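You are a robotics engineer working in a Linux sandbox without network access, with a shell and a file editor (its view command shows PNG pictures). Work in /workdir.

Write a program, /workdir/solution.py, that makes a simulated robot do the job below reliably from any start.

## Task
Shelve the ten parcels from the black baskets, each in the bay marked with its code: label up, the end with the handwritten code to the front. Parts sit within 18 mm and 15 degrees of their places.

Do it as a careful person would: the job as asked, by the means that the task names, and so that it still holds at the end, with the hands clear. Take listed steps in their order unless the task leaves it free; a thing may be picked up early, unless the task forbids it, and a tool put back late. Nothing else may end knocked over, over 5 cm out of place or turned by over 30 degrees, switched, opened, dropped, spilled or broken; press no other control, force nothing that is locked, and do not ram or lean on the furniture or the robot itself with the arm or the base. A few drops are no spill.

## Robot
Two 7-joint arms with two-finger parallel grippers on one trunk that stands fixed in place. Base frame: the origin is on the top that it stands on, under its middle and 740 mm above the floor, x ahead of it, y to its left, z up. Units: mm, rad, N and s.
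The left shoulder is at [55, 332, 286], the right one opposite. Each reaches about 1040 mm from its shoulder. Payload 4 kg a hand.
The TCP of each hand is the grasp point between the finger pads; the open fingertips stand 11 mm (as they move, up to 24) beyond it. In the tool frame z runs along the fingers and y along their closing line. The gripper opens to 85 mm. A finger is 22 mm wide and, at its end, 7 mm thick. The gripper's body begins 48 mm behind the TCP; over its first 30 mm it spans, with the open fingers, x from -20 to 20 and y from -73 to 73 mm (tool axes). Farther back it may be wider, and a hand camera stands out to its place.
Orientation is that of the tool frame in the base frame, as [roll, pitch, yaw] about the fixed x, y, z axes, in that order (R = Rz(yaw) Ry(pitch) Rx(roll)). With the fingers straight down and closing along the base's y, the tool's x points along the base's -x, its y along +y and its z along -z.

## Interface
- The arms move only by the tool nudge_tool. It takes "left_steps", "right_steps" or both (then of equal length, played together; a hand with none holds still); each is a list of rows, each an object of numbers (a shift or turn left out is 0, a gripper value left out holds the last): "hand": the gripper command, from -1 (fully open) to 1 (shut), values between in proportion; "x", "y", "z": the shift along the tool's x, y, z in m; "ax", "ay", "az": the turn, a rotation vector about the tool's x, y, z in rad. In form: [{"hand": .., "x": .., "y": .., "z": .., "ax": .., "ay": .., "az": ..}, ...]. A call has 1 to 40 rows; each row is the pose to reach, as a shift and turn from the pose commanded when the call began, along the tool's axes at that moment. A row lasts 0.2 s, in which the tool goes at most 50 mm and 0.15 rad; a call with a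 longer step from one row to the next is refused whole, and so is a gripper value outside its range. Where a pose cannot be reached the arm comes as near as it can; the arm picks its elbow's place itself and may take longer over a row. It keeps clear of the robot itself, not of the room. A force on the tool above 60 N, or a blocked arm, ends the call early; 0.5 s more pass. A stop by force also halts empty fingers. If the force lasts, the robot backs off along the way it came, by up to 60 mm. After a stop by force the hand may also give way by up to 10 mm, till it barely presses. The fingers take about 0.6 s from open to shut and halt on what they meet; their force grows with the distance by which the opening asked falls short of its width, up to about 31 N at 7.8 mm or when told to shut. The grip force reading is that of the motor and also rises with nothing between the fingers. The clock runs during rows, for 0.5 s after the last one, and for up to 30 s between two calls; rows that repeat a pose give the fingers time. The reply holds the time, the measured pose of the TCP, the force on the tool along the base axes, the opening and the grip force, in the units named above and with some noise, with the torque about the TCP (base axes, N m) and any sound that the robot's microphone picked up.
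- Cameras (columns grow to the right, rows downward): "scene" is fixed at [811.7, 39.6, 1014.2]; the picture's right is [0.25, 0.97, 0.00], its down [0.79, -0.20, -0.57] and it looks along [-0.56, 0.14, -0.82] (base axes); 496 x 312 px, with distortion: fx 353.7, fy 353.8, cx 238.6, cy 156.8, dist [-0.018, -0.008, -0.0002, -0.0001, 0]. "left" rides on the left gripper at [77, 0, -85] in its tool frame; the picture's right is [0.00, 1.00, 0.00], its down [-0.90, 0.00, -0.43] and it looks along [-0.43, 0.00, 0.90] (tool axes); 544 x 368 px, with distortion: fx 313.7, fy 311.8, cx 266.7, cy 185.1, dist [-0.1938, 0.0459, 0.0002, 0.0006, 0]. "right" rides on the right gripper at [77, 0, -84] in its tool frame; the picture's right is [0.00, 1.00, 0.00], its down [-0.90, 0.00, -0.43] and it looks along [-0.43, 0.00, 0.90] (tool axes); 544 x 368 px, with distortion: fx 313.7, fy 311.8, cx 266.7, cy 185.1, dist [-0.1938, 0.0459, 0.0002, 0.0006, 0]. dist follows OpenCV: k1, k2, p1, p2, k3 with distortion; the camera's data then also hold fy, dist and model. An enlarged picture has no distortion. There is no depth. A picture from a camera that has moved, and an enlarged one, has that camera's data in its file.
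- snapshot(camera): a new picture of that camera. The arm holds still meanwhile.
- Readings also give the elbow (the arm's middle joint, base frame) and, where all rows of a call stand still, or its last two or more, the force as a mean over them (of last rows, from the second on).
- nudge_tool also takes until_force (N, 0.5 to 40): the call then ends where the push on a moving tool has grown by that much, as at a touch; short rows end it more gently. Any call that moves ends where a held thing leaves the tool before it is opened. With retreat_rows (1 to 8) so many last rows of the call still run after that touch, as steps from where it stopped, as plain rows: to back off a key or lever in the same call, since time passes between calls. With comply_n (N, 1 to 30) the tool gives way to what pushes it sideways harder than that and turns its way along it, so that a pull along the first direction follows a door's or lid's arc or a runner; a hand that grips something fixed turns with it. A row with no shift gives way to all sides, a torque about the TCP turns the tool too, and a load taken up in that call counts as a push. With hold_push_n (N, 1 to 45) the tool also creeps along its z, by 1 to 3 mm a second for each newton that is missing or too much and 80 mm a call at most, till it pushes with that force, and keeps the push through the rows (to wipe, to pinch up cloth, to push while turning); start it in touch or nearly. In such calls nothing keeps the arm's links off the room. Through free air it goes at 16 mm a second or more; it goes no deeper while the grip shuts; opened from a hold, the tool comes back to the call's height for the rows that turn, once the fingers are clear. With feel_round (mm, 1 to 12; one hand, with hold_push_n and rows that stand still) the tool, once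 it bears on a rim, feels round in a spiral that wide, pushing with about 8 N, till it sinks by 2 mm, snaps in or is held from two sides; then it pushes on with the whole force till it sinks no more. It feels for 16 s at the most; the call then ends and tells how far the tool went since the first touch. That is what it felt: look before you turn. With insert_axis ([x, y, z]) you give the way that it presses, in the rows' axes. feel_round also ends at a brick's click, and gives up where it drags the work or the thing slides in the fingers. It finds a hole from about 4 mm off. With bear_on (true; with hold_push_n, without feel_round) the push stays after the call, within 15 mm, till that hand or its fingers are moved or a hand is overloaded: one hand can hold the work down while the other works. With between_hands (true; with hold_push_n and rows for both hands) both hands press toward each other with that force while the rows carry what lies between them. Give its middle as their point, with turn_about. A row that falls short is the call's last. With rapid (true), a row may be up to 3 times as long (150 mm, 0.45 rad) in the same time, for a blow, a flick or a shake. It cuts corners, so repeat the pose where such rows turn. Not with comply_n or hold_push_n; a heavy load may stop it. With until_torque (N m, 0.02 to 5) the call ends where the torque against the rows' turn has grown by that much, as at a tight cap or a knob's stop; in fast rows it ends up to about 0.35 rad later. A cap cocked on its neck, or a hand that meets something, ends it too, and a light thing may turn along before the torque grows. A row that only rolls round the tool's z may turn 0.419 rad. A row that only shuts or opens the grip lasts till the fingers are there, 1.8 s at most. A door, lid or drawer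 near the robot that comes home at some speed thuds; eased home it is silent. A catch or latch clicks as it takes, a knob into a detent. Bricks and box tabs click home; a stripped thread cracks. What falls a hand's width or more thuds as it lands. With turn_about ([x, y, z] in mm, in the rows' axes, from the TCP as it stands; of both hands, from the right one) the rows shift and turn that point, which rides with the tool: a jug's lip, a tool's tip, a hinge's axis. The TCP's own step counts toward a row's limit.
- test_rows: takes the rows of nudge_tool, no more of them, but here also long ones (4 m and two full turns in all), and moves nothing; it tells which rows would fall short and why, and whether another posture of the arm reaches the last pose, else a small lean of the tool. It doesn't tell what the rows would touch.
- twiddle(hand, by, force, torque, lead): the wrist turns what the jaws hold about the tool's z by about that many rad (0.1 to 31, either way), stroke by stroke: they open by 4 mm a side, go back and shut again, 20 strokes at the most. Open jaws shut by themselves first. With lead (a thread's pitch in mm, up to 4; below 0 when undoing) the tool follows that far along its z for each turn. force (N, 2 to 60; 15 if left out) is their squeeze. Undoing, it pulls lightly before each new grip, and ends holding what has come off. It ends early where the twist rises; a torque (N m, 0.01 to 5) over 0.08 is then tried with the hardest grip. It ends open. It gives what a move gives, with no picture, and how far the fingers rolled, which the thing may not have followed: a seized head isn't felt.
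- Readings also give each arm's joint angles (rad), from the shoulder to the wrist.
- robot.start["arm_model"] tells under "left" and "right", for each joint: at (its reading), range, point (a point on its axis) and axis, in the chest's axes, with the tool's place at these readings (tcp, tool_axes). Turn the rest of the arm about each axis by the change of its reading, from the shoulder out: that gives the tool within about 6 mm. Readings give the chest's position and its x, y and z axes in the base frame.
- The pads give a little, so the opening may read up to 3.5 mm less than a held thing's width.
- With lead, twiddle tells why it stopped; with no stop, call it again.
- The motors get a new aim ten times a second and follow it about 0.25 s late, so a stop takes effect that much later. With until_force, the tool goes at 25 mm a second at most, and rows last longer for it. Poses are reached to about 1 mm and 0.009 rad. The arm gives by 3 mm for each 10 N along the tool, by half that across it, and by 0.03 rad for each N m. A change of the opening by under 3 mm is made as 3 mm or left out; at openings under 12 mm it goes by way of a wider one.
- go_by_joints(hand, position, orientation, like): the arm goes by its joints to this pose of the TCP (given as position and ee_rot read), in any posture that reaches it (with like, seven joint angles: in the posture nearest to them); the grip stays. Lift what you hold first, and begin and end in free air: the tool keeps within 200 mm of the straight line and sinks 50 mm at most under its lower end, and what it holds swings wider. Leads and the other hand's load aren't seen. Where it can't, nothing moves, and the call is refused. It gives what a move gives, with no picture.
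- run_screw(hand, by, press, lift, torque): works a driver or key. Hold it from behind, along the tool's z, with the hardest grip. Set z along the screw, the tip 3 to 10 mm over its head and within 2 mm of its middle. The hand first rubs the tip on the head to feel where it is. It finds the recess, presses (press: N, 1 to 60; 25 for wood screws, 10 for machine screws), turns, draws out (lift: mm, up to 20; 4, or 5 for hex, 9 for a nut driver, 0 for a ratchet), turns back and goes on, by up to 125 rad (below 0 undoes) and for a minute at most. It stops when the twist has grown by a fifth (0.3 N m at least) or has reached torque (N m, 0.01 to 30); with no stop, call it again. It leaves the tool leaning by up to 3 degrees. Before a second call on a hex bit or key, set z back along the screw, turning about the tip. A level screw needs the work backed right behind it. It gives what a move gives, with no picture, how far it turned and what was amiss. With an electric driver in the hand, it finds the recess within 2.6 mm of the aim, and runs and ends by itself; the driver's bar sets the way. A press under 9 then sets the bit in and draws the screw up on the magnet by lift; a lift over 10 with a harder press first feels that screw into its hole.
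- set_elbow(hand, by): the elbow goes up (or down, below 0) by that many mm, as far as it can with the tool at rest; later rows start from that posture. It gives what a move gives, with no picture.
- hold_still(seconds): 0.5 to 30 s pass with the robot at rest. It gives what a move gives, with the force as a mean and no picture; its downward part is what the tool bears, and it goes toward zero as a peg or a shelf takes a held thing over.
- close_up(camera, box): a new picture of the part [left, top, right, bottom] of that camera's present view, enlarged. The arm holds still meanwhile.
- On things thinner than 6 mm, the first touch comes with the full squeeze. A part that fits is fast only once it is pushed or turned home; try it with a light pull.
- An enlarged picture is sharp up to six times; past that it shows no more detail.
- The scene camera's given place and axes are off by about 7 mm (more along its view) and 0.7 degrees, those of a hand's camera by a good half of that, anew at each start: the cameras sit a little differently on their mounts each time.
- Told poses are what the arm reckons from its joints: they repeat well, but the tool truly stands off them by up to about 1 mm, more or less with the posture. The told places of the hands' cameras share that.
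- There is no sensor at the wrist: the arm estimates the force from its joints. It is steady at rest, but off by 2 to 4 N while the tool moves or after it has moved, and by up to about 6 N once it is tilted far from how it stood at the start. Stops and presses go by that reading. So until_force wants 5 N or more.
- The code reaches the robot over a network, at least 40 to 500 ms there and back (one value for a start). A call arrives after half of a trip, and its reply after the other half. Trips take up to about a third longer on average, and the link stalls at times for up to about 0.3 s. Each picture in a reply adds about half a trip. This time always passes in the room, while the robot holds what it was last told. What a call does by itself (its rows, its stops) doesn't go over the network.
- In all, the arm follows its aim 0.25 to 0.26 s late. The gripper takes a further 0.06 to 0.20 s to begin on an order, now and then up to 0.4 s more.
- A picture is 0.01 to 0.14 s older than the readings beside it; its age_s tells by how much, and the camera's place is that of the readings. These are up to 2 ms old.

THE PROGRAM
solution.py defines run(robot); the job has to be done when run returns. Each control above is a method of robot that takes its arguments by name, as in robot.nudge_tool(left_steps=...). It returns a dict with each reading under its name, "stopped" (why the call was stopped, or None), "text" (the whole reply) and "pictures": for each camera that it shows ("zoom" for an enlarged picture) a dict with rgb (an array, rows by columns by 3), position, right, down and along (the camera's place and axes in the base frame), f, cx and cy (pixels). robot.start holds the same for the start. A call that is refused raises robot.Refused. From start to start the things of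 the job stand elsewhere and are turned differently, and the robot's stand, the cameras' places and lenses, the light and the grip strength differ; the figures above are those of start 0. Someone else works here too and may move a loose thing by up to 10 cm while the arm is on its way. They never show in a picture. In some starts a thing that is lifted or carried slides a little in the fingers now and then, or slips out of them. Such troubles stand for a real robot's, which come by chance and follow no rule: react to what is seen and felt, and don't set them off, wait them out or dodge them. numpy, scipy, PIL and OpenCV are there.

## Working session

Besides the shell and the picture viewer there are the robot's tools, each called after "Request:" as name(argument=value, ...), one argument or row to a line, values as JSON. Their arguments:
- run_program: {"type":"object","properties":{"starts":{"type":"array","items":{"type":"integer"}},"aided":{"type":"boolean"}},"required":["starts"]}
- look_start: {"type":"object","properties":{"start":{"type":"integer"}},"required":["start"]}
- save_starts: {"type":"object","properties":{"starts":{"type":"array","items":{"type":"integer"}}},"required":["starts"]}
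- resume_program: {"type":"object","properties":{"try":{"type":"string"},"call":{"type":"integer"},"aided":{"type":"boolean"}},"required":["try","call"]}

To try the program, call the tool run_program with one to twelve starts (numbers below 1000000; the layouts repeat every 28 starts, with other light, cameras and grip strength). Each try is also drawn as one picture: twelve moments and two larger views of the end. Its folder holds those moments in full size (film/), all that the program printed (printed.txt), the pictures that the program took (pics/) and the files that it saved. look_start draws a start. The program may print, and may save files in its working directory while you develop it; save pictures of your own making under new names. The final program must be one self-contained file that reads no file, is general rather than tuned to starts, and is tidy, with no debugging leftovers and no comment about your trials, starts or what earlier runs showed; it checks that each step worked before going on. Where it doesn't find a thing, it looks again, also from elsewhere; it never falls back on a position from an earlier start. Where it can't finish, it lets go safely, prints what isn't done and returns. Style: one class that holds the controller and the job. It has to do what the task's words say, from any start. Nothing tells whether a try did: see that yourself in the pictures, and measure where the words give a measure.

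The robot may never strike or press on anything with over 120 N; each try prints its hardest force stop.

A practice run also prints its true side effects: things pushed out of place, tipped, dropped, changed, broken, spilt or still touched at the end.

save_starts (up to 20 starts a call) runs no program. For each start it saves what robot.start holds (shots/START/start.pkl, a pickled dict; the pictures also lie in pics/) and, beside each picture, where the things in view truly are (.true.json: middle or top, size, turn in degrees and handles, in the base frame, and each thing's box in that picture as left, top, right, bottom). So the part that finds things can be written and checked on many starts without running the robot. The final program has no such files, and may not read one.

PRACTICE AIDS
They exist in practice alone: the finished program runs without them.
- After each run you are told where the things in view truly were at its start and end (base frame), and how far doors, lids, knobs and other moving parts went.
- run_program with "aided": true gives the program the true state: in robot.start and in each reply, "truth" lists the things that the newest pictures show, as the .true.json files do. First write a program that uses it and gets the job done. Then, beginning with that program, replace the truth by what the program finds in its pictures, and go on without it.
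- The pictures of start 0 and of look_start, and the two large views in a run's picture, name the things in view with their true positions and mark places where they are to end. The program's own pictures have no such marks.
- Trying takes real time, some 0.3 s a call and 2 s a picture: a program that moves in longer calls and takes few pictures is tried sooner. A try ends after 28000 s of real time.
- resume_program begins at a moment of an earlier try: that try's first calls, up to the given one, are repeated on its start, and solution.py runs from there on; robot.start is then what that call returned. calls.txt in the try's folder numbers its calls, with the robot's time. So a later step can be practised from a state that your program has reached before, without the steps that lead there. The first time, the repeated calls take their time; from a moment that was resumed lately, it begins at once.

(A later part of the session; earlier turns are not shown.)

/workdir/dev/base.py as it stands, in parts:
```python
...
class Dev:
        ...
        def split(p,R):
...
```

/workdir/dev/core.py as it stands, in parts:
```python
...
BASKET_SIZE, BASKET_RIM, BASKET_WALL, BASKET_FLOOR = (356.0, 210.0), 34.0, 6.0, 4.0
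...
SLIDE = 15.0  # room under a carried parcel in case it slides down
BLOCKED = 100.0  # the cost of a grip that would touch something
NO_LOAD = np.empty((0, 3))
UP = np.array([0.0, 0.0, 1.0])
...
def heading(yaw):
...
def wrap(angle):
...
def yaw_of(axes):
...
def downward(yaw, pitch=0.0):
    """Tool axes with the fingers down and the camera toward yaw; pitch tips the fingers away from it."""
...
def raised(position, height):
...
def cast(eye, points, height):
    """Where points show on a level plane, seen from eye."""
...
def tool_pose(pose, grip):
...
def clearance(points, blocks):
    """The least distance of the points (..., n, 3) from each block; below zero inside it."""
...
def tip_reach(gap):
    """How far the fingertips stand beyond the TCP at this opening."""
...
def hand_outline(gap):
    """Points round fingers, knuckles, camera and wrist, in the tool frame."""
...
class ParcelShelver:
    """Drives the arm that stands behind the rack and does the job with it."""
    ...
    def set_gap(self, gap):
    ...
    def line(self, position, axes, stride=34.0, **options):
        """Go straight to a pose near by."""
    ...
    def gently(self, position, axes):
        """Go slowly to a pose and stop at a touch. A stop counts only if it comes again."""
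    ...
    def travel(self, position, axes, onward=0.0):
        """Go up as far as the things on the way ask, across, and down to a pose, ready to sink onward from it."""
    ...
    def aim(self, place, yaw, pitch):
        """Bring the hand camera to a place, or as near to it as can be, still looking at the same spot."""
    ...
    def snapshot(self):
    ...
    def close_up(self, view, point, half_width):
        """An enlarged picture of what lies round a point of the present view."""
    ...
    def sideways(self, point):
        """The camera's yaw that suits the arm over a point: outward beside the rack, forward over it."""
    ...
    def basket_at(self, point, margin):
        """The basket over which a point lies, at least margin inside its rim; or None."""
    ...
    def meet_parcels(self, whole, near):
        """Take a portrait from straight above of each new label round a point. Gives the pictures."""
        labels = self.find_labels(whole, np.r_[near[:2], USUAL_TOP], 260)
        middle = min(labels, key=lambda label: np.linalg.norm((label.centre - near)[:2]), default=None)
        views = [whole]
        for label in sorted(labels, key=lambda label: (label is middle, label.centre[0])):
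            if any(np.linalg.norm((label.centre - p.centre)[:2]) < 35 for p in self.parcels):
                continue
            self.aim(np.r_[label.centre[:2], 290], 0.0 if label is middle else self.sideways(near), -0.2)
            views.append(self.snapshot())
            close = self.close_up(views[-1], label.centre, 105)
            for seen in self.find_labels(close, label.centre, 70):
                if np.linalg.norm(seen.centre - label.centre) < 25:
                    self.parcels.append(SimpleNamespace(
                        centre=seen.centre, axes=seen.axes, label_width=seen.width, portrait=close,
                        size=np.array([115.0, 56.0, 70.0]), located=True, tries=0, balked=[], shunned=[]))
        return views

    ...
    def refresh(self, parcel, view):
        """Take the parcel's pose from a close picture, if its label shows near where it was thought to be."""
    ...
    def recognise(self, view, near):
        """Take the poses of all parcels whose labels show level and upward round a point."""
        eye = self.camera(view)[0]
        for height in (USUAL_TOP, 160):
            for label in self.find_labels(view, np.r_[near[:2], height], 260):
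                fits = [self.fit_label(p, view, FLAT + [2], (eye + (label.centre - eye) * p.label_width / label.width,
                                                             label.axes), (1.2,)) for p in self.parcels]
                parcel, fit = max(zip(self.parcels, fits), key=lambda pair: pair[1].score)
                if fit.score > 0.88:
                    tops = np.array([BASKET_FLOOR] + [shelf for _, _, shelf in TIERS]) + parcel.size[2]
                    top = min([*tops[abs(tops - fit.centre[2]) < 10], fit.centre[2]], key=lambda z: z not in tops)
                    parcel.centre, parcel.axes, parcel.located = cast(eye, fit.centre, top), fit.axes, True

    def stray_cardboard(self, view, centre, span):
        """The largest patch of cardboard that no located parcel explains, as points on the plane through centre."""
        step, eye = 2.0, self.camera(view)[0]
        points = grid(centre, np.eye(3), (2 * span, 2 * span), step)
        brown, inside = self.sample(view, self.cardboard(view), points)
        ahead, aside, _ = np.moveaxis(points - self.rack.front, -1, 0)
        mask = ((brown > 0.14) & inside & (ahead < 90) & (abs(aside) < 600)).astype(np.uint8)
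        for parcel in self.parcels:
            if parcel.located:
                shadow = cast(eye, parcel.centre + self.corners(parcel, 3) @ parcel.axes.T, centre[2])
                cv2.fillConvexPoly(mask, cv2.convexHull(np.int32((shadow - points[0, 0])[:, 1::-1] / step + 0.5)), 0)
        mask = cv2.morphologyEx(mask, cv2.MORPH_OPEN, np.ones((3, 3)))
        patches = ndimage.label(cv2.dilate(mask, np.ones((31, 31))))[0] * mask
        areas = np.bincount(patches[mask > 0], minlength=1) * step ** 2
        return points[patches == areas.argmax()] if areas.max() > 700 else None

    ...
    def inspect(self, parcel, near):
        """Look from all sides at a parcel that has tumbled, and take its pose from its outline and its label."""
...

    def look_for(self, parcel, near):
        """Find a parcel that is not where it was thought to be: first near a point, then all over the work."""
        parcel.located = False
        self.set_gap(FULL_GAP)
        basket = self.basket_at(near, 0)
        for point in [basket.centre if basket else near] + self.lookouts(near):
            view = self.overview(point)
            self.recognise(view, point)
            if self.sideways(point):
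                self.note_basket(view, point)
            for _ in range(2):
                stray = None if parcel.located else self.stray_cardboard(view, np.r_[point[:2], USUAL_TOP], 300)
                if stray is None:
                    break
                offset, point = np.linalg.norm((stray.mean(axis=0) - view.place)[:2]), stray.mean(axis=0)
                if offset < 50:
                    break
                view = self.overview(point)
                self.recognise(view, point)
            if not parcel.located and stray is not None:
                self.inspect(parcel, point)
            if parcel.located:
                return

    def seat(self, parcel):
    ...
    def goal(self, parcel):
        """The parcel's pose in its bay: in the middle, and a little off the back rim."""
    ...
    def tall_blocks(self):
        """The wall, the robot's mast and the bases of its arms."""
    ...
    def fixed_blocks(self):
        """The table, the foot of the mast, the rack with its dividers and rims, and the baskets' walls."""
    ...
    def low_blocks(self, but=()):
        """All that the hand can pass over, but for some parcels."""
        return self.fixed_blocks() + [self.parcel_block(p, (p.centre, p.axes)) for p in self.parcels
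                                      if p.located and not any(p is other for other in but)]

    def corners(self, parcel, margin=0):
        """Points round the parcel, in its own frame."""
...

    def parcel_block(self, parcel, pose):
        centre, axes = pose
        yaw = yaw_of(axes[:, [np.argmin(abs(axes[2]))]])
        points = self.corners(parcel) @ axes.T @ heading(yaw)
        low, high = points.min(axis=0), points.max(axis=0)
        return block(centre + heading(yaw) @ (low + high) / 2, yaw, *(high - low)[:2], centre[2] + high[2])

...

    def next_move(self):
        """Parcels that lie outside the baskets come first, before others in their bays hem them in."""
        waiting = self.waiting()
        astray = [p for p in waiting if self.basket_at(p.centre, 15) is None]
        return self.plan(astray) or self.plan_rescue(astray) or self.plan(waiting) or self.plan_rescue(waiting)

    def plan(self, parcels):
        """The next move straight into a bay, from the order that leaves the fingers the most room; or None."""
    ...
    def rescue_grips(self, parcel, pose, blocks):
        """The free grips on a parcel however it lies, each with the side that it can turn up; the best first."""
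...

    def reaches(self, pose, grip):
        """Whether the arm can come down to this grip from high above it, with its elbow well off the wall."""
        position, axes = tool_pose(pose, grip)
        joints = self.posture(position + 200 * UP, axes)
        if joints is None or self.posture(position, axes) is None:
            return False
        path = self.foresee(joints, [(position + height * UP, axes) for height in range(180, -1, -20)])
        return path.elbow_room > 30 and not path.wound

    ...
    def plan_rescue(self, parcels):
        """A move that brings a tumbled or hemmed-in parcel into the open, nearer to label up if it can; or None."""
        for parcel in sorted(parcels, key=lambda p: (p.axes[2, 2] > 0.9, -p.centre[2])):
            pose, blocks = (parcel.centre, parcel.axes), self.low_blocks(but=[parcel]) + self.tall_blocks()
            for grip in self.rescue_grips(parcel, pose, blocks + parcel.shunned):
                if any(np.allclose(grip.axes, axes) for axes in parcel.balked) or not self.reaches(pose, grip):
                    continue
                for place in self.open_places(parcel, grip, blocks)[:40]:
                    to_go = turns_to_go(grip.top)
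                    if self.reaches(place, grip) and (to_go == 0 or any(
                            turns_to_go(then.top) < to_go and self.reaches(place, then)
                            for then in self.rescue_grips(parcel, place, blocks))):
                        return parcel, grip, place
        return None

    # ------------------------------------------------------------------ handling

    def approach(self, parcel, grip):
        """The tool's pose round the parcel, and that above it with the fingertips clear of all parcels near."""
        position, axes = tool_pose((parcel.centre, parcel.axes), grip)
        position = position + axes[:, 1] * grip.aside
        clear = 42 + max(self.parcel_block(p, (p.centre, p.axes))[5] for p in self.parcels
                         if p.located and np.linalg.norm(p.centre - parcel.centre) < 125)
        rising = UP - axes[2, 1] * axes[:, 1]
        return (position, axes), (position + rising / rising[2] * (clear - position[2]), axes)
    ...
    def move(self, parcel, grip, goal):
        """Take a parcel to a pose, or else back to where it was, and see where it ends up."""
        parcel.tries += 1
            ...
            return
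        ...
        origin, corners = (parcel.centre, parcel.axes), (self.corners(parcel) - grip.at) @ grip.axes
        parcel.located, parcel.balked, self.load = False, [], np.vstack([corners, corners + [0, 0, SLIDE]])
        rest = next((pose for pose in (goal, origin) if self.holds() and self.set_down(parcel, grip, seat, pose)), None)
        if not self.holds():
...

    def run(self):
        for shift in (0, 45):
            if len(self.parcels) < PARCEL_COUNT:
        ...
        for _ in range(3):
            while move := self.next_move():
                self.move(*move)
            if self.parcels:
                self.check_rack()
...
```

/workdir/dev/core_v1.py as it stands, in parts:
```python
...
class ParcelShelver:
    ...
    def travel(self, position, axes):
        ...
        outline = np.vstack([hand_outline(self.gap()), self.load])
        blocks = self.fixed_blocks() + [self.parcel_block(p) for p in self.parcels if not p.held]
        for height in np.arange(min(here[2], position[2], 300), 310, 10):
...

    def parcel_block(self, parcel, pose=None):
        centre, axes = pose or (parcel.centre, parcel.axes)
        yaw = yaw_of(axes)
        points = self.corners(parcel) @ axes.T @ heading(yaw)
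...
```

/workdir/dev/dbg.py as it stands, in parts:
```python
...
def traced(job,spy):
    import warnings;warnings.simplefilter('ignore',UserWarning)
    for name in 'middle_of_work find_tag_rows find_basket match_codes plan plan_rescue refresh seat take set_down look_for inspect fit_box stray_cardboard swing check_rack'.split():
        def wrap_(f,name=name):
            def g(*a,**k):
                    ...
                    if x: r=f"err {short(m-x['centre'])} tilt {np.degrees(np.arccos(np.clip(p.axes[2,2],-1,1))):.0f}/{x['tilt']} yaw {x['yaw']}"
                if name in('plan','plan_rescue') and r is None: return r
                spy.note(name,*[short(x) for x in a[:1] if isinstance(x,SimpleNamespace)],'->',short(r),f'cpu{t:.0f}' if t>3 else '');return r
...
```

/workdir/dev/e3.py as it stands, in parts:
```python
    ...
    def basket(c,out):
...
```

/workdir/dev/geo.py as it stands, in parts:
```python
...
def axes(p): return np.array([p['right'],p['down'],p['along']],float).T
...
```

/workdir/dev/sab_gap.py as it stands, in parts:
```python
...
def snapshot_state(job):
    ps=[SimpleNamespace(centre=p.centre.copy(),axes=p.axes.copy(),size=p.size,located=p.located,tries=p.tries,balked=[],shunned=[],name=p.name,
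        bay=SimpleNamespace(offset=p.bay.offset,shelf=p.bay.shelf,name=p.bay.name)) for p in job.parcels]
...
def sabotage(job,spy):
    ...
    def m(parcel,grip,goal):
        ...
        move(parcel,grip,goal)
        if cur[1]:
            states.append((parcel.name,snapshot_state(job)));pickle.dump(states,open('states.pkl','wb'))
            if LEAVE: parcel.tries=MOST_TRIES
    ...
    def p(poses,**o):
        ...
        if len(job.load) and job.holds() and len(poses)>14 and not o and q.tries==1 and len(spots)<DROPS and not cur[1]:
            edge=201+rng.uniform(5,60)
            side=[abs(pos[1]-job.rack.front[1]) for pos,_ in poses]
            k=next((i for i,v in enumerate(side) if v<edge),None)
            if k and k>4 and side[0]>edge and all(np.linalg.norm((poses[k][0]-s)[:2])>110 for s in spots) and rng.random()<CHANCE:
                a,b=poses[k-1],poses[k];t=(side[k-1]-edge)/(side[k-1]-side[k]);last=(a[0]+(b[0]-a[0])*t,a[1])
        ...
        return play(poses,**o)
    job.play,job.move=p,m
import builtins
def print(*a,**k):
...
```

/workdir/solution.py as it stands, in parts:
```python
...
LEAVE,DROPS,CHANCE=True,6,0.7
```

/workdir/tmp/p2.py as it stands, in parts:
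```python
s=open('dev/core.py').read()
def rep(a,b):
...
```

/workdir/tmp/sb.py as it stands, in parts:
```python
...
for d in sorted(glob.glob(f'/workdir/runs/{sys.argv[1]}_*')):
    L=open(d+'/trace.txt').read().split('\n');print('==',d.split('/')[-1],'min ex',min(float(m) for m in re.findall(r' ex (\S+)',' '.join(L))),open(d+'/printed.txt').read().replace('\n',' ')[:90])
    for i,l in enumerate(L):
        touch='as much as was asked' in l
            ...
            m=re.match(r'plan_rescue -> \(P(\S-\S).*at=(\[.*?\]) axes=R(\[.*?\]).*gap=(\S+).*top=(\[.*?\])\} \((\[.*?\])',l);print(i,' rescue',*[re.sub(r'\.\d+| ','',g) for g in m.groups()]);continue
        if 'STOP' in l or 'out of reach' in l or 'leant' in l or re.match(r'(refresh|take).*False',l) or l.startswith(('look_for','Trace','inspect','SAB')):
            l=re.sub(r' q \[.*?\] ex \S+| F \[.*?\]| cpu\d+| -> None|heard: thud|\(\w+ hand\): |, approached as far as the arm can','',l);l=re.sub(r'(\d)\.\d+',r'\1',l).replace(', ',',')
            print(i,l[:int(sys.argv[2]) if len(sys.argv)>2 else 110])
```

Request:
run_program(
  starts=[0,2,5,9,13,18,22,25],
  aided=false,
)

```text
start 0: the program ran to its end; ended at 468 s after 239 calls; force stops 0; side effects: coded was dropped, not set down; coded was dropped, not set down; coded was dropped, not set down; picture: runs/024_start0/film.png
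truly, at the start (base frame, mm): coded parcel middle [404.0, -163.0, 35.0], turned -101.0 degrees; coded parcel middle [407.0, -81.0, 28.0], turned -93.0 degrees; coded parcel middle [290.0, -130.0, 39.0], turned -177.0 degrees; coded parcel middle [193.0, -165.0, 32.0], turned 101.0 degrees; coded parcel middle [176.0, -82.0, 27.0], turned 88.0 degrees; coded parcel middle [362.0, 601.0, 37.0], turned -79.0 degrees; coded parcel middle [349.0, 693.0, 33.0], turned 95.0 degrees; coded parcel middle [240.0, 627.0, 30.0], turned 12.0 degrees; coded parcel middle [134.0, 566.0, 36.0], turned 102.0 degrees; coded parcel middle [119.0, 657.0, 26.0], turned -85.0 degrees; sorting basket middle [240.0, 629.0, 17.0], turned 99.0 degrees; sorting basket middle [290.0, -128.0, 17.0], turned 90.0 degrees
truly, at the end (base frame, mm): coded parcel middle [217.0, 250.0, 166.0], turned 89.0 degrees; coded parcel middle [391.0, 16.0, 25.0], turned -98.0 degrees; coded parcel middle [358.0, 172.0, 75.0], turned 89.0 degrees; coded parcel middle [219.0, 94.0, 163.0], turned 89.0 degrees; coded parcel middle [225.0, 28.0, 28.0], turned 54.0 degrees; coded parcel middle [218.0, 406.0, 168.0], turned 89.0 degrees; coded parcel middle [350.0, 504.0, 29.0], turned 102.0 degrees; coded parcel middle [214.0, 490.0, 83.0], turned 0.0 degrees; coded parcel middle [358.0, 328.0, 72.0], turned 90.0 degrees; coded parcel middle [218.0, 328.0, 157.0], turned 88.0 degrees; sorting basket middle [240.0, 629.0, 17.0], turned 99.0 degrees; label feeder middle [194.0, -925.0, 38.0], turned 90.0 degrees
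tries 54

start 2: the program ran to its end; ended at 493 s after 216 calls; force stops 0; side effects: none; picture: runs/024_start2/film.png
truly, at the start (base frame, mm): coded parcel middle [348.0, -764.0, 35.0], turned 93.0 degrees; coded parcel middle [350.0, -671.0, 28.0], turned -92.0 degrees; coded parcel middle [234.0, -723.0, 39.0], turned -176.0 degrees; coded parcel middle [121.0, -771.0, 32.0], turned -85.0 degrees; coded parcel middle [119.0, -678.0, 27.0], turned 89.0 degrees; coded parcel middle [388.0, -23.0, 37.0], turned -91.0 degrees; coded parcel middle [394.0, 70.0, 33.0], turned 83.0 degrees; coded parcel middle [274.0, 27.0, 30.0], turned 0.0 degrees; coded parcel middle [158.0, -11.0, 36.0], turned 90.0 degrees; coded parcel middle [189.0, 80.0, 26.0], turned -97.0 degrees; sorting basket middle [274.0, 29.0, 17.0], turned 87.0 degrees; sorting basket middle [234.0, -721.0, 17.0], turned 91.0 degrees
truly, at the end (base frame, mm): coded parcel middle [217.0, -350.0, 166.0], turned 89.0 degrees; coded parcel middle [364.0, -572.0, 26.0], turned -92.0 degrees; coded parcel middle [357.0, -428.0, 75.0], turned 89.0 degrees; coded parcel middle [236.0, -583.0, 43.0], turned 72.0 degrees; coded parcel middle [356.0, -351.0, 63.0], turned 92.0 degrees; coded parcel middle [219.0, -194.0, 168.0], turned 90.0 degrees; coded parcel middle [358.0, -506.0, 69.0], turned 89.0 degrees; coded parcel middle [284.0, -89.0, 57.0], turned 43.0 degrees; coded parcel middle [358.0, -272.0, 72.0], turned 89.0 degrees; coded parcel middle [218.0, -272.0, 157.0], turned 88.0 degrees; sorting basket middle [234.0, -722.0, 17.0], turned 91.0 degrees
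tries 43

start 5: the program ran to its end; ended at 469 s after 227 calls; force stops 0; side effects: coded was dropped, not set down; coded was dropped, not set down; coded was dropped, not set down; picture: runs/024_start5/film.png
truly, at the start (base frame, mm): coded parcel middle [273.0, -783.0, 35.0], turned 79.0 degrees; coded parcel middle [318.0, -696.0, 28.0], turned -19.0 degrees; coded parcel middle [173.0, -698.0, 39.0], turned -34.0 degrees; coded parcel middle [51.0, -734.0, 32.0], turned -99.0 degrees; coded parcel middle [71.0, -643.0, 27.0], turned 75.0 degrees; coded parcel middle [378.0, 1.0, 37.0], turned -82.0 degrees; coded parcel middle [370.0, 94.0, 33.0], turned 92.0 degrees; coded parcel middle [258.0, 33.0, 30.0], turned 9.0 degrees; coded parcel middle [150.0, -23.0, 36.0], turned 99.0 degrees; coded parcel middle [138.0, 69.0, 26.0], turned -88.0 degrees; sorting basket middle [172.0, -713.0, 17.0], turned 77.0 degrees; sorting basket middle [258.0, 35.0, 17.0], turned 96.0 degrees
truly, at the end (base frame, mm): coded parcel middle [216.0, -351.0, 166.0], turned 88.0 degrees; coded parcel middle [333.0, -612.0, 46.0], turned 6.0 degrees; coded parcel middle [356.0, -429.0, 75.0], turned 89.0 degrees; coded parcel middle [225.0, -583.0, 72.0], turned -49.0 degrees; coded parcel middle [355.0, -349.0, 63.0], turned 91.0 degrees; coded parcel middle [217.0, -193.0, 168.0], turned 89.0 degrees; coded parcel middle [361.0, -121.0, 44.0], turned 92.0 degrees; coded parcel middle [252.0, -120.0, 28.0], turned 92.0 degrees; coded parcel middle [359.0, -272.0, 72.0], turned 90.0 degrees; coded parcel middle [217.0, -272.0, 157.0], turned 89.0 degrees; sorting basket middle [172.0, -713.0, 17.0], turned 77.0 degrees
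tries 54

start 9: the program ran to its end; ended at 651 s after 295 calls; force stops 0; side effects: coded was dropped, not set down; coded was dropped, not set down; coded was dropped, not set down; picture: runs/024_start9/film.png
truly, at the start (base frame, mm): coded parcel middle [315.0, -768.0, 35.0], turned 100.0 degrees; coded parcel middle [305.0, -675.0, 28.0], turned -85.0 degrees; coded parcel middle [196.0, -741.0, 39.0], turned -169.0 degrees; coded parcel middle [90.0, -801.0, 32.0], turned -78.0 degrees; coded parcel middle [76.0, -709.0, 27.0], turned 96.0 degrees; coded parcel middle [365.0, -21.0, 37.0], turned 67.0 degrees; coded parcel middle [387.0, 80.0, 33.0], turned 98.0 degrees; coded parcel middle [266.0, -11.0, 30.0], turned -172.0 degrees; coded parcel middle [172.0, -66.0, 36.0], turned 108.0 degrees; coded parcel middle [158.0, 34.0, 26.0], turned -82.0 degrees; sorting basket middle [195.0, -739.0, 17.0], turned 98.0 degrees; sorting basket middle [281.0, 11.0, 17.0], turned 102.0 degrees
truly, at the end (base frame, mm): coded parcel middle [215.0, -350.0, 166.0], turned 89.0 degrees; coded parcel middle [305.0, -679.0, 28.0], turned -89.0 degrees; coded parcel middle [357.0, -427.0, 75.0], turned 90.0 degrees; coded parcel middle [219.0, -506.0, 163.0], turned 89.0 degrees; coded parcel middle [185.0, -596.0, 23.0], turned 99.0 degrees; coded parcel middle [216.0, -194.0, 168.0], turned 90.0 degrees; coded parcel middle [381.0, -103.0, 29.0], turned 102.0 degrees; coded parcel middle [216.0, -428.0, 161.0], turned 91.0 degrees; coded parcel middle [172.0, -66.0, 36.0], turned 108.0 degrees; coded parcel middle [197.0, -113.0, 106.0], turned -166.0 degrees; sorting basket middle [195.0, -739.0, 17.0], turned 98.0 degrees
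Not done: the parcel for bay 1 of tier 1 is not in its place.
Not done: the parcel for bay 3 of tier 1 is not in its place.
Not done: the parcel for bay 4 of tier 1 is not in its place.
Not done: the parcel for bay 5 of tier 1 is not in its place.
Not done: the parcel for bay 4 of tier 2 is not in its place.
tries 53

start 13: the program ran to its end; ended at 977 s after 418 calls; force stops 0; side effects: coded was dropped, not set down; coded was dropped, not set down; coded was dropped, not set down; picture: runs/024_start13/film.png
truly, at the start (base frame, mm): coded parcel middle [374.0, -179.0, 35.0], turned 82.0 degrees; coded parcel middle [393.0, -88.0, 28.0], turned -103.0 degrees; coded parcel middle [269.0, -118.0, 39.0], turned 173.0 degrees; coded parcel middle [150.0, -143.0, 32.0], turned -96.0 degrees; coded parcel middle [165.0, -51.0, 27.0], turned 78.0 degrees; coded parcel middle [343.0, 562.0, 37.0], turned -87.0 degrees; coded parcel middle [343.0, 655.0, 33.0], turned 87.0 degrees; coded parcel middle [215.0, 598.0, 30.0], turned 176.0 degrees; coded parcel middle [113.0, 560.0, 36.0], turned 94.0 degrees; coded parcel middle [110.0, 653.0, 26.0], turned -93.0 degrees; sorting basket middle [226.0, 607.0, 17.0], turned 91.0 degrees; sorting basket middle [269.0, -116.0, 17.0], turned 80.0 degrees
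truly, at the end (base frame, mm): coded parcel middle [309.0, 12.0, 49.0], turned 100.0 degrees; coded parcel middle [268.0, -119.0, 28.0], turned 111.0 degrees; coded parcel middle [356.0, 172.0, 75.0], turned 90.0 degrees; coded parcel middle [156.0, -76.0, 32.0], turned -67.0 degrees; coded parcel middle [354.0, 250.0, 63.0], turned 92.0 degrees; coded parcel middle [218.0, 406.0, 168.0], turned 90.0 degrees; coded parcel middle [346.0, 481.0, 53.0], turned 87.0 degrees; coded parcel middle [213.0, 629.0, 29.0], turned -101.0 degrees; coded parcel middle [357.0, 329.0, 72.0], turned 89.0 degrees; coded parcel middle [218.0, 328.0, 157.0], turned 89.0 degrees; sorting basket middle [269.0, -119.0, 17.0], turned 80.0 degrees; label feeder middle [194.0, -925.0, 38.0], turned 90.0 degrees
tries 66

start 18: the program ran to its end; ended at 486 s after 222 calls; force stops 0; side effects: none; picture: runs/024_start18/film.png
truly, at the start (base frame, mm): coded parcel middle [342.0, -665.0, 35.0], turned 102.0 degrees; coded parcel middle [329.0, -573.0, 28.0], turned -83.0 degrees; coded parcel middle [222.0, -642.0, 39.0], turned -167.0 degrees; coded parcel middle [119.0, -706.0, 32.0], turned -76.0 degrees; coded parcel middle [114.0, -610.0, 27.0], turned 102.0 degrees; coded parcel middle [424.0, 100.0, 37.0], turned -87.0 degrees; coded parcel middle [424.0, 193.0, 33.0], turned 87.0 degrees; coded parcel middle [307.0, 143.0, 30.0], turned 4.0 degrees; coded parcel middle [194.0, 97.0, 36.0], turned 94.0 degrees; coded parcel middle [191.0, 190.0, 26.0], turned -93.0 degrees; sorting basket middle [222.0, -640.0, 17.0], turned 100.0 degrees; sorting basket middle [307.0, 145.0, 17.0], turned 91.0 degrees
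truly, at the end (base frame, mm): coded parcel middle [216.0, -250.0, 166.0], turned 89.0 degrees; coded parcel middle [329.0, -574.0, 28.0], turned -84.0 degrees; coded parcel middle [357.0, -328.0, 75.0], turned 90.0 degrees; coded parcel middle [218.0, -406.0, 163.0], turned 89.0 degrees; coded parcel middle [197.0, -501.0, 23.0], turned 94.0 degrees; coded parcel middle [218.0, -93.0, 168.0], turned 90.0 degrees; coded parcel middle [402.0, -2.0, 78.0], turned 77.0 degrees; coded parcel middle [358.0, -5.0, 26.0], turned -175.0 degrees; coded parcel middle [358.0, -172.0, 72.0], turned 90.0 degrees; coded parcel middle [218.0, -171.0, 157.0], turned 89.0 degrees
tries 54

start 22: the program ran to its end; ended at 515 s after 232 calls; force stops 0; side effects: none; picture: runs/024_start22/film.png
truly, at the start (base frame, mm): coded parcel middle [315.0, -746.0, 35.0], turned 88.0 degrees; coded parcel middle [325.0, -653.0, 28.0], turned -97.0 degrees; coded parcel middle [204.0, -694.0, 39.0], turned 179.0 degrees; coded parcel middle [72.0, -747.0, 32.0], turned 83.0 degrees; coded parcel middle [94.0, -638.0, 27.0], turned 84.0 degrees; coded parcel middle [377.0, -27.0, 37.0], turned -96.0 degrees; coded parcel middle [357.0, 68.0, 33.0], turned 1.0 degrees; coded parcel middle [268.0, 33.0, 30.0], turned -5.0 degrees; coded parcel middle [149.0, 5.0, 36.0], turned 85.0 degrees; coded parcel middle [153.0, 102.0, 26.0], turned -22.0 degrees; sorting basket middle [204.0, -692.0, 17.0], turned 86.0 degrees; sorting basket middle [268.0, 35.0, 17.0], turned 82.0 degrees
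truly, at the end (base frame, mm): coded parcel middle [216.0, -350.0, 166.0], turned 88.0 degrees; coded parcel middle [323.0, -660.0, 27.0], turned -104.0 degrees; coded parcel middle [357.0, -428.0, 75.0], turned 90.0 degrees; coded parcel middle [219.0, -507.0, 163.0], turned 89.0 degrees; coded parcel middle [110.0, -661.0, 30.0], turned 76.0 degrees; coded parcel middle [219.0, -195.0, 168.0], turned 90.0 degrees; coded parcel middle [359.0, -506.0, 69.0], turned 90.0 degrees; coded parcel middle [217.0, -428.0, 161.0], turned 92.0 degrees; coded parcel middle [358.0, -272.0, 72.0], turned 90.0 degrees; coded parcel middle [154.0, 102.0, 26.0], turned -20.0 degrees; sorting basket middle [204.0, -692.0, 17.0], turned 86.0 degrees
tries 43

start 25: the program ran to its end; ended at 496 s after 252 calls; force stops 0; side effects: none; picture: runs/024_start25/film.png
truly, at the start (base frame, mm): coded parcel middle [352.0, -740.0, 35.0], turned 93.0 degrees; coded parcel middle [353.0, -647.0, 28.0], turned -92.0 degrees; coded parcel middle [237.0, -700.0, 39.0], turned -176.0 degrees; coded parcel middle [114.0, -726.0, 32.0], turned 82.0 degrees; coded parcel middle [134.0, -637.0, 27.0], turned 105.0 degrees; coded parcel middle [368.0, 17.0, 37.0], turned -100.0 degrees; coded parcel middle [388.0, 96.0, 33.0], turned 88.0 degrees; coded parcel middle [272.0, 43.0, 30.0], turned 5.0 degrees; coded parcel middle [160.0, -6.0, 36.0], turned 95.0 degrees; coded parcel middle [155.0, 87.0, 26.0], turned -92.0 degrees; sorting basket middle [237.0, -698.0, 17.0], turned 91.0 degrees; sorting basket middle [272.0, 45.0, 17.0], turned 92.0 degrees
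truly, at the end (base frame, mm): coded parcel middle [216.0, -351.0, 166.0], turned 89.0 degrees; coded parcel middle [349.0, -574.0, 53.0], turned -88.0 degrees; coded parcel middle [355.0, -429.0, 75.0], turned 89.0 degrees; coded parcel middle [218.0, -507.0, 163.0], turned 89.0 degrees; coded parcel middle [170.0, -584.0, 54.0], turned 92.0 degrees; coded parcel middle [218.0, -194.0, 168.0], turned 90.0 degrees; coded parcel middle [374.0, -110.0, 29.0], turned 107.0 degrees; coded parcel middle [215.0, -428.0, 161.0], turned 91.0 degrees; coded parcel middle [359.0, -272.0, 72.0], turned 90.0 degrees; coded parcel middle [232.0, -98.0, 43.0], turned -88.0 degrees; sorting basket middle [237.0, -698.0, 17.0], turned 91.0 degrees
tries 55
```

```bash
cd /workdir && cat > dev/states.py <<'E'
import sys,glob,pickle,copy,importlib,numpy as np
from types import SimpleNamespace
from scipy.spatial.transform import Rotation
sys.path.insert(0,'/workdir/dev')
def load(pattern='02[4-9]'):
    out=[]
    for f in sorted(glob.glob(f'/workdir/runs/{pattern}_*/states.pkl')):
        for name,st in pickle.load(open(f,'rb')): out.append((f.split('/')[-2][1:].replace('start',''),name,st))
    return out
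def make(core,name,st,alone=True):
    st=copy.deepcopy(st)
    job=core.ParcelShelver(SimpleNamespace(start=st['start']));job.reading=st['reading'];job.hand=st['hand']
    job.rack,job.baskets,job.parcels=st['rack'],st['baskets'],st['parcels']
    p=[q for q in job.parcels if q.name==name][0]
    if alone:
        job.parcels=[q for q in job.parcels if q is p or q.tries<12]
    return job,p
def desc(job,p):
    m=p.centre-p.axes[:,2]*p.size[2]/2-job.rack.front;s=np.sign(m[1])
    b=min(job.baskets,key=lambda b:np.linalg.norm(b.centre-job.rack.front-m))
    loc=(m+job.rack.front-b.centre)@core.heading(b.yaw)
    ch=abs(m[1])-201+abs(loc[1])-105
    e=np.degrees(Rotation.from_matrix(p.axes).as_euler('xyz'))
    return f"x{m[0]:5.0f} out{abs(m[1])-201:4.0f} z{m[2]:3.0f} ch{ch:4.0f} rpy{e.round().astype(int).tolist()} {'L' if s>0 else 'R'}"
if __name__=='__main__':
    core=importlib.import_module(sys.argv[1])
    for run,name,st in load():
        job,p=make(core,name,st)
        if not p.located: print(run,name,'not located');continue
        r='plan' if job.plan([p]) else 'rescue' if job.plan_rescue([p]) else None
        if r is None:
            all_=job.parcels;job.parcels=[p]
            r='NONE; alone: '+str('plan' if job.plan([p]) else 'rescue' if job.plan_rescue([p]) else None)
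        print(run,name,desc(job,p),r,flush=True)
E
python3 dev/states.py core 2>&1 | grep -v Warn | grep -v "as_euler"
```

```text
24_0 4-2 x -206 out  39 z 83 ch  68 rpy[-3, -71, -88] L rescue
24_0 7-1 x  -70 out  53 z 33 ch  89 rpy[0, 0, 14] L plan
24_0 7-3 x -196 out  22 z 26 ch  72 rpy[176, 4, 143] R rescue
24_0 7-5 x  -30 out  34 z 24 ch  73 rpy[180, 0, -8] R rescue
24_13 4-2 x -209 out 117 z 62 ch  53 rpy[161, 34, -26] L rescue
24_13 7-1 x  -75 out  30 z 53 ch  53 rpy[36, 0, 0] L NONE; alone: None
24_13 4-3 x -113 out  35 z 52 ch  66 rpy[-30, 10, 6] R rescue
24_13 4-1 x -264 out 124 z 33 ch  42 rpy[180, 0, 23] R rescue
24_18 4-2 x  -63 out  40 z 25 ch  90 rpy[-90, 0, 3] L rescue
24_18 7-1 x  -18 out  47 z 69 ch  91 rpy[0, 0, -11] L plan
24_18 7-5 x  -91 out 123 z 28 ch  65 rpy[0, 0, -176] R plan
24_18 7-3 x -223 out  51 z 26 ch  87 rpy[0, 0, 2] R NONE; alone: None
24_2 4-2 x -135 out  50 z 31 ch  74 rpy[0, 0, -46] L plan
24_2 7-5 x  -58 out  21 z 29 ch  63 rpy[0, 0, 176] R NONE; alone: None
24_2 4-1 x -185 out  32 z 43 ch  65 rpy[-39, -8, -9] R NONE; alone: None
24_22 7-3 x -311 out 109 z 30 ch  29 rpy[90, 0, -13] R rescue
24_22 7-5 x  -99 out 109 z 25 ch  45 rpy[-90, 0, -165] R rescue
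24_22 4-4 x -266 out 251 z 26 ch 195 rpy[0, 0, -108] L plan
24_25 7-1 x  -47 out  39 z 32 ch  93 rpy[0, 0, 20] L plan
24_25 7-5 x  -71 out  23 z 52 ch  39 rpy[28, 0, -180] R NONE; alone: None
24_25 7-3 x -249 out  32 z 54 ch  43 rpy[-28, -1, 0] R NONE; alone: None
24_25 4-4 x -188 out  52 z 43 ch  87 rpy[79, -26, 120] L rescue
24_5 4-2 x -156 out  30 z 30 ch  79 rpy[0, 0, 2] L NONE; alone: None
24_5 7-1 x  -49 out  29 z 20 ch  91 rpy[0, 0, 4] L NONE; alone: None
24_5 7-5 x  -88 out  61 z 45 ch  90 rpy[-12, -25, -81] R rescue
24_5 4-1 x -195 out  31 z 71 ch  65 rpy[-52, 51, 178] R rescue
24_9 4-4 x -224 out  36 z106 ch  36 rpy[8, 69, 113] L rescue
24_9 7-3 x -235 out  47 z 26 ch  85 rpy[0, 0, 7] R rescue
24_9 7-5 x -114 out 130 z 28 ch  69 rpy[0, 0, 179] R plan
24_9 7-1 x  -39 out  46 z 34 ch  74 rpy[0, 0, 14] L plan
```

```bash
cd /workdir && for s in 9 13; do echo == $s; grep -nE "^(SAB|look_for|inspect|plan_rescue|take.*False|refresh.*False)|STOP" runs/024_start$s/trace.txt | grep -v "as much as was asked" | sed -E 's/ q \[.*\] ex [^ ]+//; s/ F \[[^]]*\]//; s/([0-9])\.[0-9]+/\1/g; s/, /,/g; s/ -> None//' | cut -c1-105; done
```

```text
== 9
85:SAB drop 4-4 row 22 [188,-123,224]
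113:inspect P4-4[192,-92,113]R[7,68,113] 
114:look_for P4-4[192,-92,113]R[7,68,113] cpu9
175:SAB drop 7-3 row 13 [173,-585,259]
183:look_for P7-3[186,-596,48]R[0,0,6] cpu6
220:  #146 t268 nudge n15 [307,-672,225] gap 40 0 STOP in row 8 (right hand): the held thing left the too
221:SAB drop 7-5 row 13 [316,-577,225]
229:look_for P7-5[307,-680,52]R[0,0,178] cpu7
290:SAB drop 7-1 row 12 [378,-115,193]
300:look_for P7-1[382,-101,63]R[0,0,14] cpu7
310:look_for P7-3[186,-596,48]R[0,0,6] cpu6
315:look_for P7-5[307,-680,52]R[0,0,178] cpu6
343:inspect P4-4[192,-92,113]R[7,68,113] 
344:look_for P4-4[192,-92,113]R[7,68,113] cpu15
349:look_for P7-4[171,-64,67]R[0,0,18] cpu6
354:look_for P7-1[381,-101,63]R[0,0,14] cpu6
365:look_for P7-3[186,-596,48]R[0,0,6] cpu6
370:look_for P7-5[307,-679,52]R[0,0,179] cpu6
398:inspect P4-4[191,-92,113]R[8,68,113] 
399:look_for P4-4[191,-92,113]R[8,68,113] cpu15
404:look_for P7-4[171,-64,67]R[0,0,18] cpu6
409:look_for P7-1[382,-101,63]R[0,0,14] cpu6
420:look_for P7-3[186,-596,48]R[0,0,6] cpu6
425:look_for P7-5[307,-680,52]R[0,0,178] cpu6
453:inspect P4-4[192,-92,113]R[8,68,113] 
454:look_for P4-4[192,-92,113]R[8,68,113] cpu15
459:look_for P7-4[171,-64,67]R[0,0,18] cpu6
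464:look_for P7-1[382,-101,63]R[0,0,14] cpu6
== 13
87:SAB drop 4-2 row 11 [215,479,226]
121:inspect P4-2[195,566,41]R[161,34,-26] cpu5
122:look_for P4-2[195,566,41]R[161,34,-26] cpu18
136:SAB drop 7-1 row 8 [346,509,151]
166:inspect P7-1[345,464,75]R[35,-0,-0] cpu4
167:look_for P7-1[345,464,75]R[35,-0,-0] cpu16
271:SAB drop 4-3 row 13 [309,-1,239]
301:inspect P4-3[310,30,79]R[-30,9,6] cpu4
302:look_for P4-3[310,30,79]R[-30,9,6] cpu11
318:SAB drop 4-1 row 28 [201,33,231]
351:inspect P4-1[156,-75,5]R[180,0,22] cpu4
352:look_for P4-1[156,-75,5]R[180,0,22] cpu16
353:plan_rescue -> (P7-4[112,560,68]R[0,0,4] {at=[0,0,-14] axes=R[180,0,180] width=52 gap=72 aside=0 cost
377:look_for P7-4[263,-148,68]R[0,0,-9] cpu6
400:plan_rescue -> (P7-5[392,-92,52]R[0,0,165] {at=[0,0,-14] axes=R[180,0,180] width=45 gap=54 aside=0 co
417:look_for P7-5[268,-120,52]R[0,0,18] cpu6
418:plan_rescue -> (P7-5[268,-120,52]R[0,0,18] {at=[0,0,-14] axes=R[180,0,180] width=45 gap=65 aside=0 co
435:look_for P7-5[267,-119,52]R[0,0,20] cpu6
436:plan_rescue -> (P7-5[267,-119,52]R[0,0,20] {at=[0,0,-14] axes=R[180,0,180] width=45 gap=65 aside=0 co
453:look_for P7-5[268,-120,52]R[0,0,19] cpu6
454:plan_rescue -> (P7-5[268,-120,52]R[0,0,19] {at=[0,0,-14] axes=R[180,0,180] width=45 gap=65 aside=0 co
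471:look_for P7-5[269,-119,52]R[0,0,19] cpu6
472:plan_rescue -> (P7-5[269,-119,52]R[0,0,19] {at=[0,0,-14] axes=R[180,0,180] width=45 gap=65 aside=0 co
489:look_for P7-5[267,-119,52]R[0,0,19] cpu6
490:plan_rescue -> (P7-5[267,-119,52]R[0,0,19] {at=[0,0,-14] axes=R[180,0,180] width=45 gap=65 aside=0 co
507:look_for P7-5[267,-120,52]R[0,0,19] cpu6
508:plan_rescue -> (P7-5[267,-120,52]R[0,0,19] {at=[0,0,-14] axes=R[180,0,180] width=45 gap=65 aside=0 co
525:look_for P7-5[267,-120,52]R[0,0,19] cpu6
526:plan_rescue -> (P7-5[267,-120,52]R[0,0,19] {at=[0,0,-14] axes=R[180,0,180] width=45 gap=65 aside=0 co
543:look_for P7-5[268,-120,52]R[0,0,19] cpu6
544:plan_rescue -> (P7-5[268,-120,52]R[0,0,19] {at=[0,0,-14] axes=R[180,0,180] width=45 gap=65 aside=0 co
561:look_for P7-5[268,-120,52]R[0,0,19] cpu6
562:plan_rescue -> (P7-5[268,-120,52]R[0,0,19] {at=[0,0,-14] axes=R[180,0,180] width=45 gap=65 aside=0 co
579:look_for P7-5[268,-119,52]R[0,0,19] cpu6
580:plan_rescue -> (P7-5[268,-119,52]R[0,0,19] {at=[0,0,-14] axes=R[180,0,180] width=45 gap=65 aside=0 co
597:look_for P7-5[268,-120,52]R[0,0,19] cpu5
598:plan_rescue -> (P7-5[268,-120,52]R[0,0,19] {at=[0,0,-14] axes=R[180,0,180] width=45 gap=65 aside=0 co
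615:look_for P7-5[268,-120,52]R[0,0,19] cpu5
```

```bash
cd /workdir && cp dev/core.py dev/core_v3c.py && python3 - <<'E'
s=open('dev/core.py').read()
def rep(a,b,n=1):
    global s
    assert s.count(a)==n,(a,s.count(a))
    s=s.replace(a,b)
rep('''located=True, tries=0, balked=[], shunned=[]))''','''located=True, tries=0, balked=[], shunned=[], jammed=[]))''')
rep('''                if fit.score > 0.88:
                    tops = np.array''','''                known = parcel.located and np.linalg.norm(cast(eye, parcel.centre, fit.centre[2]) - fit.centre) < 3 \\
                    and abs(wrap(yaw_of(fit.axes) - yaw_of(parcel.axes))) < 0.08
                if fit.score > 0.88 and not known:
                    tops = np.array''')
rep('''            if not parcel.located and stray is not None:
                self.inspect(parcel, point)
            if parcel.located:
                return
''','''            if parcel.located:
                self.look_closer(parcel)
            elif stray is not None:
                self.inspect(parcel, point)
            if parcel.located:
                return
''')
rep('''    def look_for(self, parcel, near):''','''    def look_closer(self, parcel):
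        """Take a parcel's height and tilt from near by, unless it lies on the floor of a basket."""
        if self.basket_at(parcel.centre, 25) is None or parcel.centre[2] > BASKET_FLOOR + parcel.size[2] + 1:
            yaw = self.sideways(parcel.centre)
            self.aim(parcel.centre + heading(yaw) @ [50, 0, 210], yaw, -0.2)
            self.refresh(parcel, self.close_up(self.snapshot(), parcel.centre, 80))

    def look_for(self, parcel, near):''')
rep('''    def next_move(self):
        """Parcels that lie outside the baskets come first, before others in their bays hem them in."""
        waiting = self.waiting()
        astray = [p for p in waiting if self.basket_at(p.centre, 15) is None]
        return self.plan(astray) or self.plan_rescue(astray) or self.plan(waiting) or self.plan_rescue(waiting)

''','')
rep('''    # ------------------------------------------------------------------ handling
''','''    def pusher(self, back, yaw, shift, blocks):
        """A pose from which the shut fingers are free to push by shift on a side that faces away from yaw; or None."""
        path = [UP * height for height in range(0, 160, 10)] + list(np.linspace(0, 1, 20)[:, None] * shift)
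        poses = []
        for sense, lean, aside, up in itertools.product((1, -1), (0, 0.3, -0.3, 0.55, -0.55), (0, 8, -8), (-8, 2, 12)):
            axes = downward(yaw + sense * np.pi / 2, lean)
            position = back + heading(yaw) @ [-PUSH_RUN_UP - 14, aside, up] - axes[:, 2] * tip_reach(0)
            room = clearance(np.vstack([position + step + hand_outline(0) @ axes.T for step in path]), blocks).min()
            if room > 2:
                poses.append((4 * abs(lean) + abs(aside) / 3 + up / 8 - min(room, 10), (position, axes)))
        return next((pose for _, pose in sorted(poses, key=lambda pair: pair[0])[:8]
                     if self.reaches(*pose) and self.reaches(pose[0] + shift, pose[1])), None)

    def plan_push(self, parcels):
        """The shortest push that should slide a parcel to where it can be gripped; or None."""
        for parcel, distance, side, slant in itertools.product(parcels, range(20, 241, 20), range(4), (0, 0.4, -0.4)):
            blocks = self.low_blocks(but=[parcel]) + self.tall_blocks()
            body, box = parcel.centre + self.corners(parcel) @ parcel.axes.T, self.parcel_block(parcel)
            yaw = box[2] + side * np.pi / 2
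            way = heading(yaw + slant)[:, 0]
            swept = np.vstack([body + step * way for step in range(0, distance + 1, 4)])
            if any(way @ other > 0.98 for other in parcel.jammed) \\
                    or box[0] + distance * way[0] > max(box[0], self.rack.front[0] + TABLE_AHEAD) \\
                    or any(clearance(swept, blocks) < np.minimum(clearance(body, blocks), 2) - 2.5):
                continue
            pose, back = (parcel.centre + distance * way, parcel.axes), body.mean(axis=0)
            back = back - box[3 + side % 2] * heading(yaw)[:, 0]
            shift = (distance + PUSH_RUN_UP) * way
            grips = self.rescue_grips(parcel, pose, blocks + parcel.shunned)
            if any(self.reaches(*tool_pose(pose, grip)) for grip in grips):
                if start := self.pusher(back, yaw, shift, blocks):
                    return parcel, *start, shift
        return None

    # ------------------------------------------------------------------ handling
''')
rep('''    def reaches(self, pose, grip):
        """Whether the arm can come down to this grip from high above it, with its elbow well off the wall."""
        position, axes = tool_pose(pose, grip)
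''','''    def reaches(self, position, axes):
        """Whether the arm can come down to this pose from high above it, with its elbow well off the wall."""
''')
rep('''                if any(np.allclose(grip.axes, axes) for axes in parcel.balked) or not self.reaches(pose, grip):
                    continue''','''                if any(np.allclose(grip.axes, axes) for axes in parcel.balked) \\
                        or not self.reaches(*tool_pose(pose, grip)):
                    continue''')
rep("if self.reaches(place, grip) and","if self.reaches(*tool_pose(place, grip)) and")
rep("self.reaches(place, then)","self.reaches(*tool_pose(place, then))")
rep('''    def parcel_block(self, parcel, pose):
        centre, axes = pose
''','''    def parcel_block(self, parcel, pose=None):
        centre, axes = pose or (parcel.centre, parcel.axes)
''')
rep('''        return self.fixed_blocks() + [self.parcel_block(p, (p.centre, p.axes)) for p in self.parcels
''','''        return self.fixed_blocks() + [self.parcel_block(p) for p in self.parcels
''')
rep("self.parcel_block(p, (p.centre, p.axes))","self.parcel_block(p)",2)
rep('''BLOCKED = 100.0''','''PUSH_RUN_UP = 8.0  # between the fingers and a parcel that they are about to push
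TABLE_AHEAD = 20.0  # no parcel's middle is pushed farther than this beyond the rack's front
BLOCKED = 100.0''')
rep('''        parcel.located, parcel.balked, self.load = False, [], np.vstack([corners, corners + [0, 0, SLIDE]])
''','''        parcel.located, parcel.balked, parcel.jammed = False, [], []
        self.load = np.vstack([corners, corners + [0, 0, SLIDE]])
''')
rep('''    def run(self):
''','''    def push(self, parcel, position, axes, shift):
        """Slide a parcel with the shut fingers, no harder than a touch, and see where it ends up."""
        parcel.tries += 1
        way, height, free = shift / np.linalg.norm(shift), self.parcel_block(parcel)[5] + 70, False
        if self.travel(raised(position, height), axes, height - position[2]):
            self.set_gap(0)
            if self.gently(position, axes):
                free = self.gently(position + shift, axes)
                self.line(self.pose()[0] - PUSH_RUN_UP * way, axes)
            self.line(raised(self.pose()[0], height + 40), axes)
        parcel.balked = []
        parcel.jammed += [] if free else [way]
        self.look_for(parcel, parcel.centre)

    def advance(self):
        """Make the next move, if there is one. Parcels outside the baskets come first, before others hem them in."""
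        waiting = self.waiting()
        astray = [p for p in waiting if self.basket_at(p.centre, 15) is None]
        for plan, parcels, act in ((self.plan, astray, self.move), (self.plan_rescue, astray, self.move),
                                   (self.plan, waiting, self.move), (self.plan_push, astray, self.push),
                                   (self.plan_rescue, waiting, self.move), (self.plan_push, waiting, self.push)):
            if step := plan(parcels):
                act(*step)
                return True
        return False

    def run(self):
''')
rep('''            while move := self.next_move():
                self.move(*move)
''','''            while self.advance():
                pass
''')
open('dev/core.py','w').write(s)
E
awk 'length>120{print FILENAME": "FNR": "length}' dev/core.py
cat > tmp/pushtest.py <<'E'
import sys,time,warnings;warnings.simplefilter('ignore');sys.path.insert(0,'/workdir/dev')
import states,core,numpy as np
from multiprocessing import Pool
states.core=core
BAD={('24_13','7-1'),('24_18','7-3'),('24_2','7-5'),('24_2','4-1'),('24_25','7-5'),('24_25','7-3'),('24_5','4-2'),('24_5','7-1')}
def one(a):
    run,name,st=a
    job,p=states.make(core,name,st)
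    for q in job.parcels:
        q.jammed=[]
        if q is not p: q.centre,q.axes=job.goal(q);q.located=True
    t=time.time();r=job.plan_push([p]);t=time.time()-t
    txt=None
    if r:
        _,pos,ax,sh=r;rel=pos+ax[:,2]*core.tip_reach(0)-job.rack.front
        txt=f"tip x{rel[0]:.0f} out{abs(rel[1])-201:.0f} z{rel[2]:.0f} toolz{ax[:,2].round(2).tolist()} shift{sh.round().tolist()}"
    return f"{run} {name} {states.desc(job,p)} -> {txt} {t:.0f}s"
with Pool(4) as P:
    for l in P.imap(one,[a for a in states.load() if a[:2] in BAD]): print(l,flush=True)
E
nproc; OMP_NUM_THREADS=1 python3 tmp/pushtest.py
```

```text
2
24_13 7-1 x  -75 out  30 z 53 ch  53 rpy[36, 0, 0] L -> tip x-143 out30 z45 toolz[-0.0, -0.3, -0.96] shift[68.0, -0.0, -0.0] 10s
24_18 7-3 x -223 out  51 z 26 ch  87 rpy[0, 0, 2] R -> tip x-148 out49 z18 toolz[-0.01, 0.3, -0.96] shift[-48.0, -1.0, 0.0] 25s
24_2 7-5 x  -58 out  21 z 29 ch  63 rpy[0, 0, 176] R -> tip x-128 out24 z21 toolz[0.04, 0.52, -0.85] shift[25.0, -13.0, 0.0] 12s
24_2 4-1 x -185 out  32 z 43 ch  65 rpy[-39, -8, -9] R -> None 4s
24_25 7-5 x  -71 out  23 z 52 ch  39 rpy[28, 0, -180] R -> tip x-2 out23 z64 toolz[0.0, 0.0, -1.0] shift[-26.0, 11.0, 0.0] 6s
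24_25 7-3 x -249 out  32 z 54 ch  43 rpy[-28, -1, 0] R -> tip x-174 out32 z56 toolz[-0.0, 0.3, -0.96] shift[-44.0, -19.0, 0.0] 20s
24_5 4-2 x -156 out  30 z 30 ch  79 rpy[0, 0, 2] L -> tip x-233 out27 z22 toolz[0.02, -0.52, -0.85] shift[25.0, 12.0, 0.0] 8s
24_5 7-1 x  -49 out  29 z 20 ch  91 rpy[0, 0, 4] L -> tip x-116 out23 z22 toolz[0.04, -0.52, -0.85] shift[28.0, 2.0, 0.0] 5s
```

```bash
cd /workdir && python3 - <<'E'
s=open('dev/dbg.py').read()
s=s.replace("plan plan_rescue refresh","plan plan_rescue plan_push push refresh").replace("if name in('plan','plan_rescue') and","if name in('plan','plan_rescue','plan_push') and")
open('dev/dbg.py','w').write(s)
s=open('dev/sab_gap.py').read()
s=s.replace("edge=201+rng.uniform(5,60)","edge=201+rng.uniform(12,45)").replace("and rng.random()<CHANCE:","and abs(poses[k][1][1,0])<0.3 and poses[k][0][0]>150 and rng.random()<CHANCE:")
s=s.replace("balked=[],shunned=[],","balked=[],shunned=[],jammed=[],")
s=s.replace("""            states.append((parcel.name""","""            states.append((parcel.name""")
s=s.replace("    job.play,job.move=p,m\n","""    pp=job.plan_push
    def plan_push(ps):
        if ps: states.append((ps[0].name,snapshot_state(job)));pickle.dump(states,open('states.pkl','wb'))
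        return pp(ps)
    job.play,job.move,job.plan_push=p,m,plan_push
""").replace("        if cur[1]:\n            states","        if cur[1] and LEAVE:\n            states")
open('dev/sab_gap.py','w').write(s)
s=open('tmp/sb.py').read()
s=s.replace("l.startswith(('look_for','Trace','inspect','SAB'))","l.startswith(('look_for','Trace','inspect','SAB','plan_push'))")
s=s.replace("open(d+'/printed.txt').read().replace('\\n',' ')[:90]","' '.join(l for l in open(d+'/printed.txt').read().split('\\n') if not l.startswith('The parcel'))[:90]")
s=s.replace("        if 'STOP' in l or","        if l.startswith('plan_push'): print(i,' PUSH',re.sub(r'\\.\\d+|,','',l[l.index(']R[')+3:].split('] ',1)[1]));continue\n        if 'STOP' in l or")
s=s.replace("|heard: thud|","|heard: thud| the force on the tool changed by as much as was asked|")
open('tmp/sb.py','w').write(s)
E
(cat dev/core.py dev/dbg.py dev/sab_gap.py; echo "LEAVE,DROPS,CHANCE=False,3,1.0") > solution.py; python3 -c "import ast;ast.parse(open('solution.py').read())"
```

```text
(no output)
```

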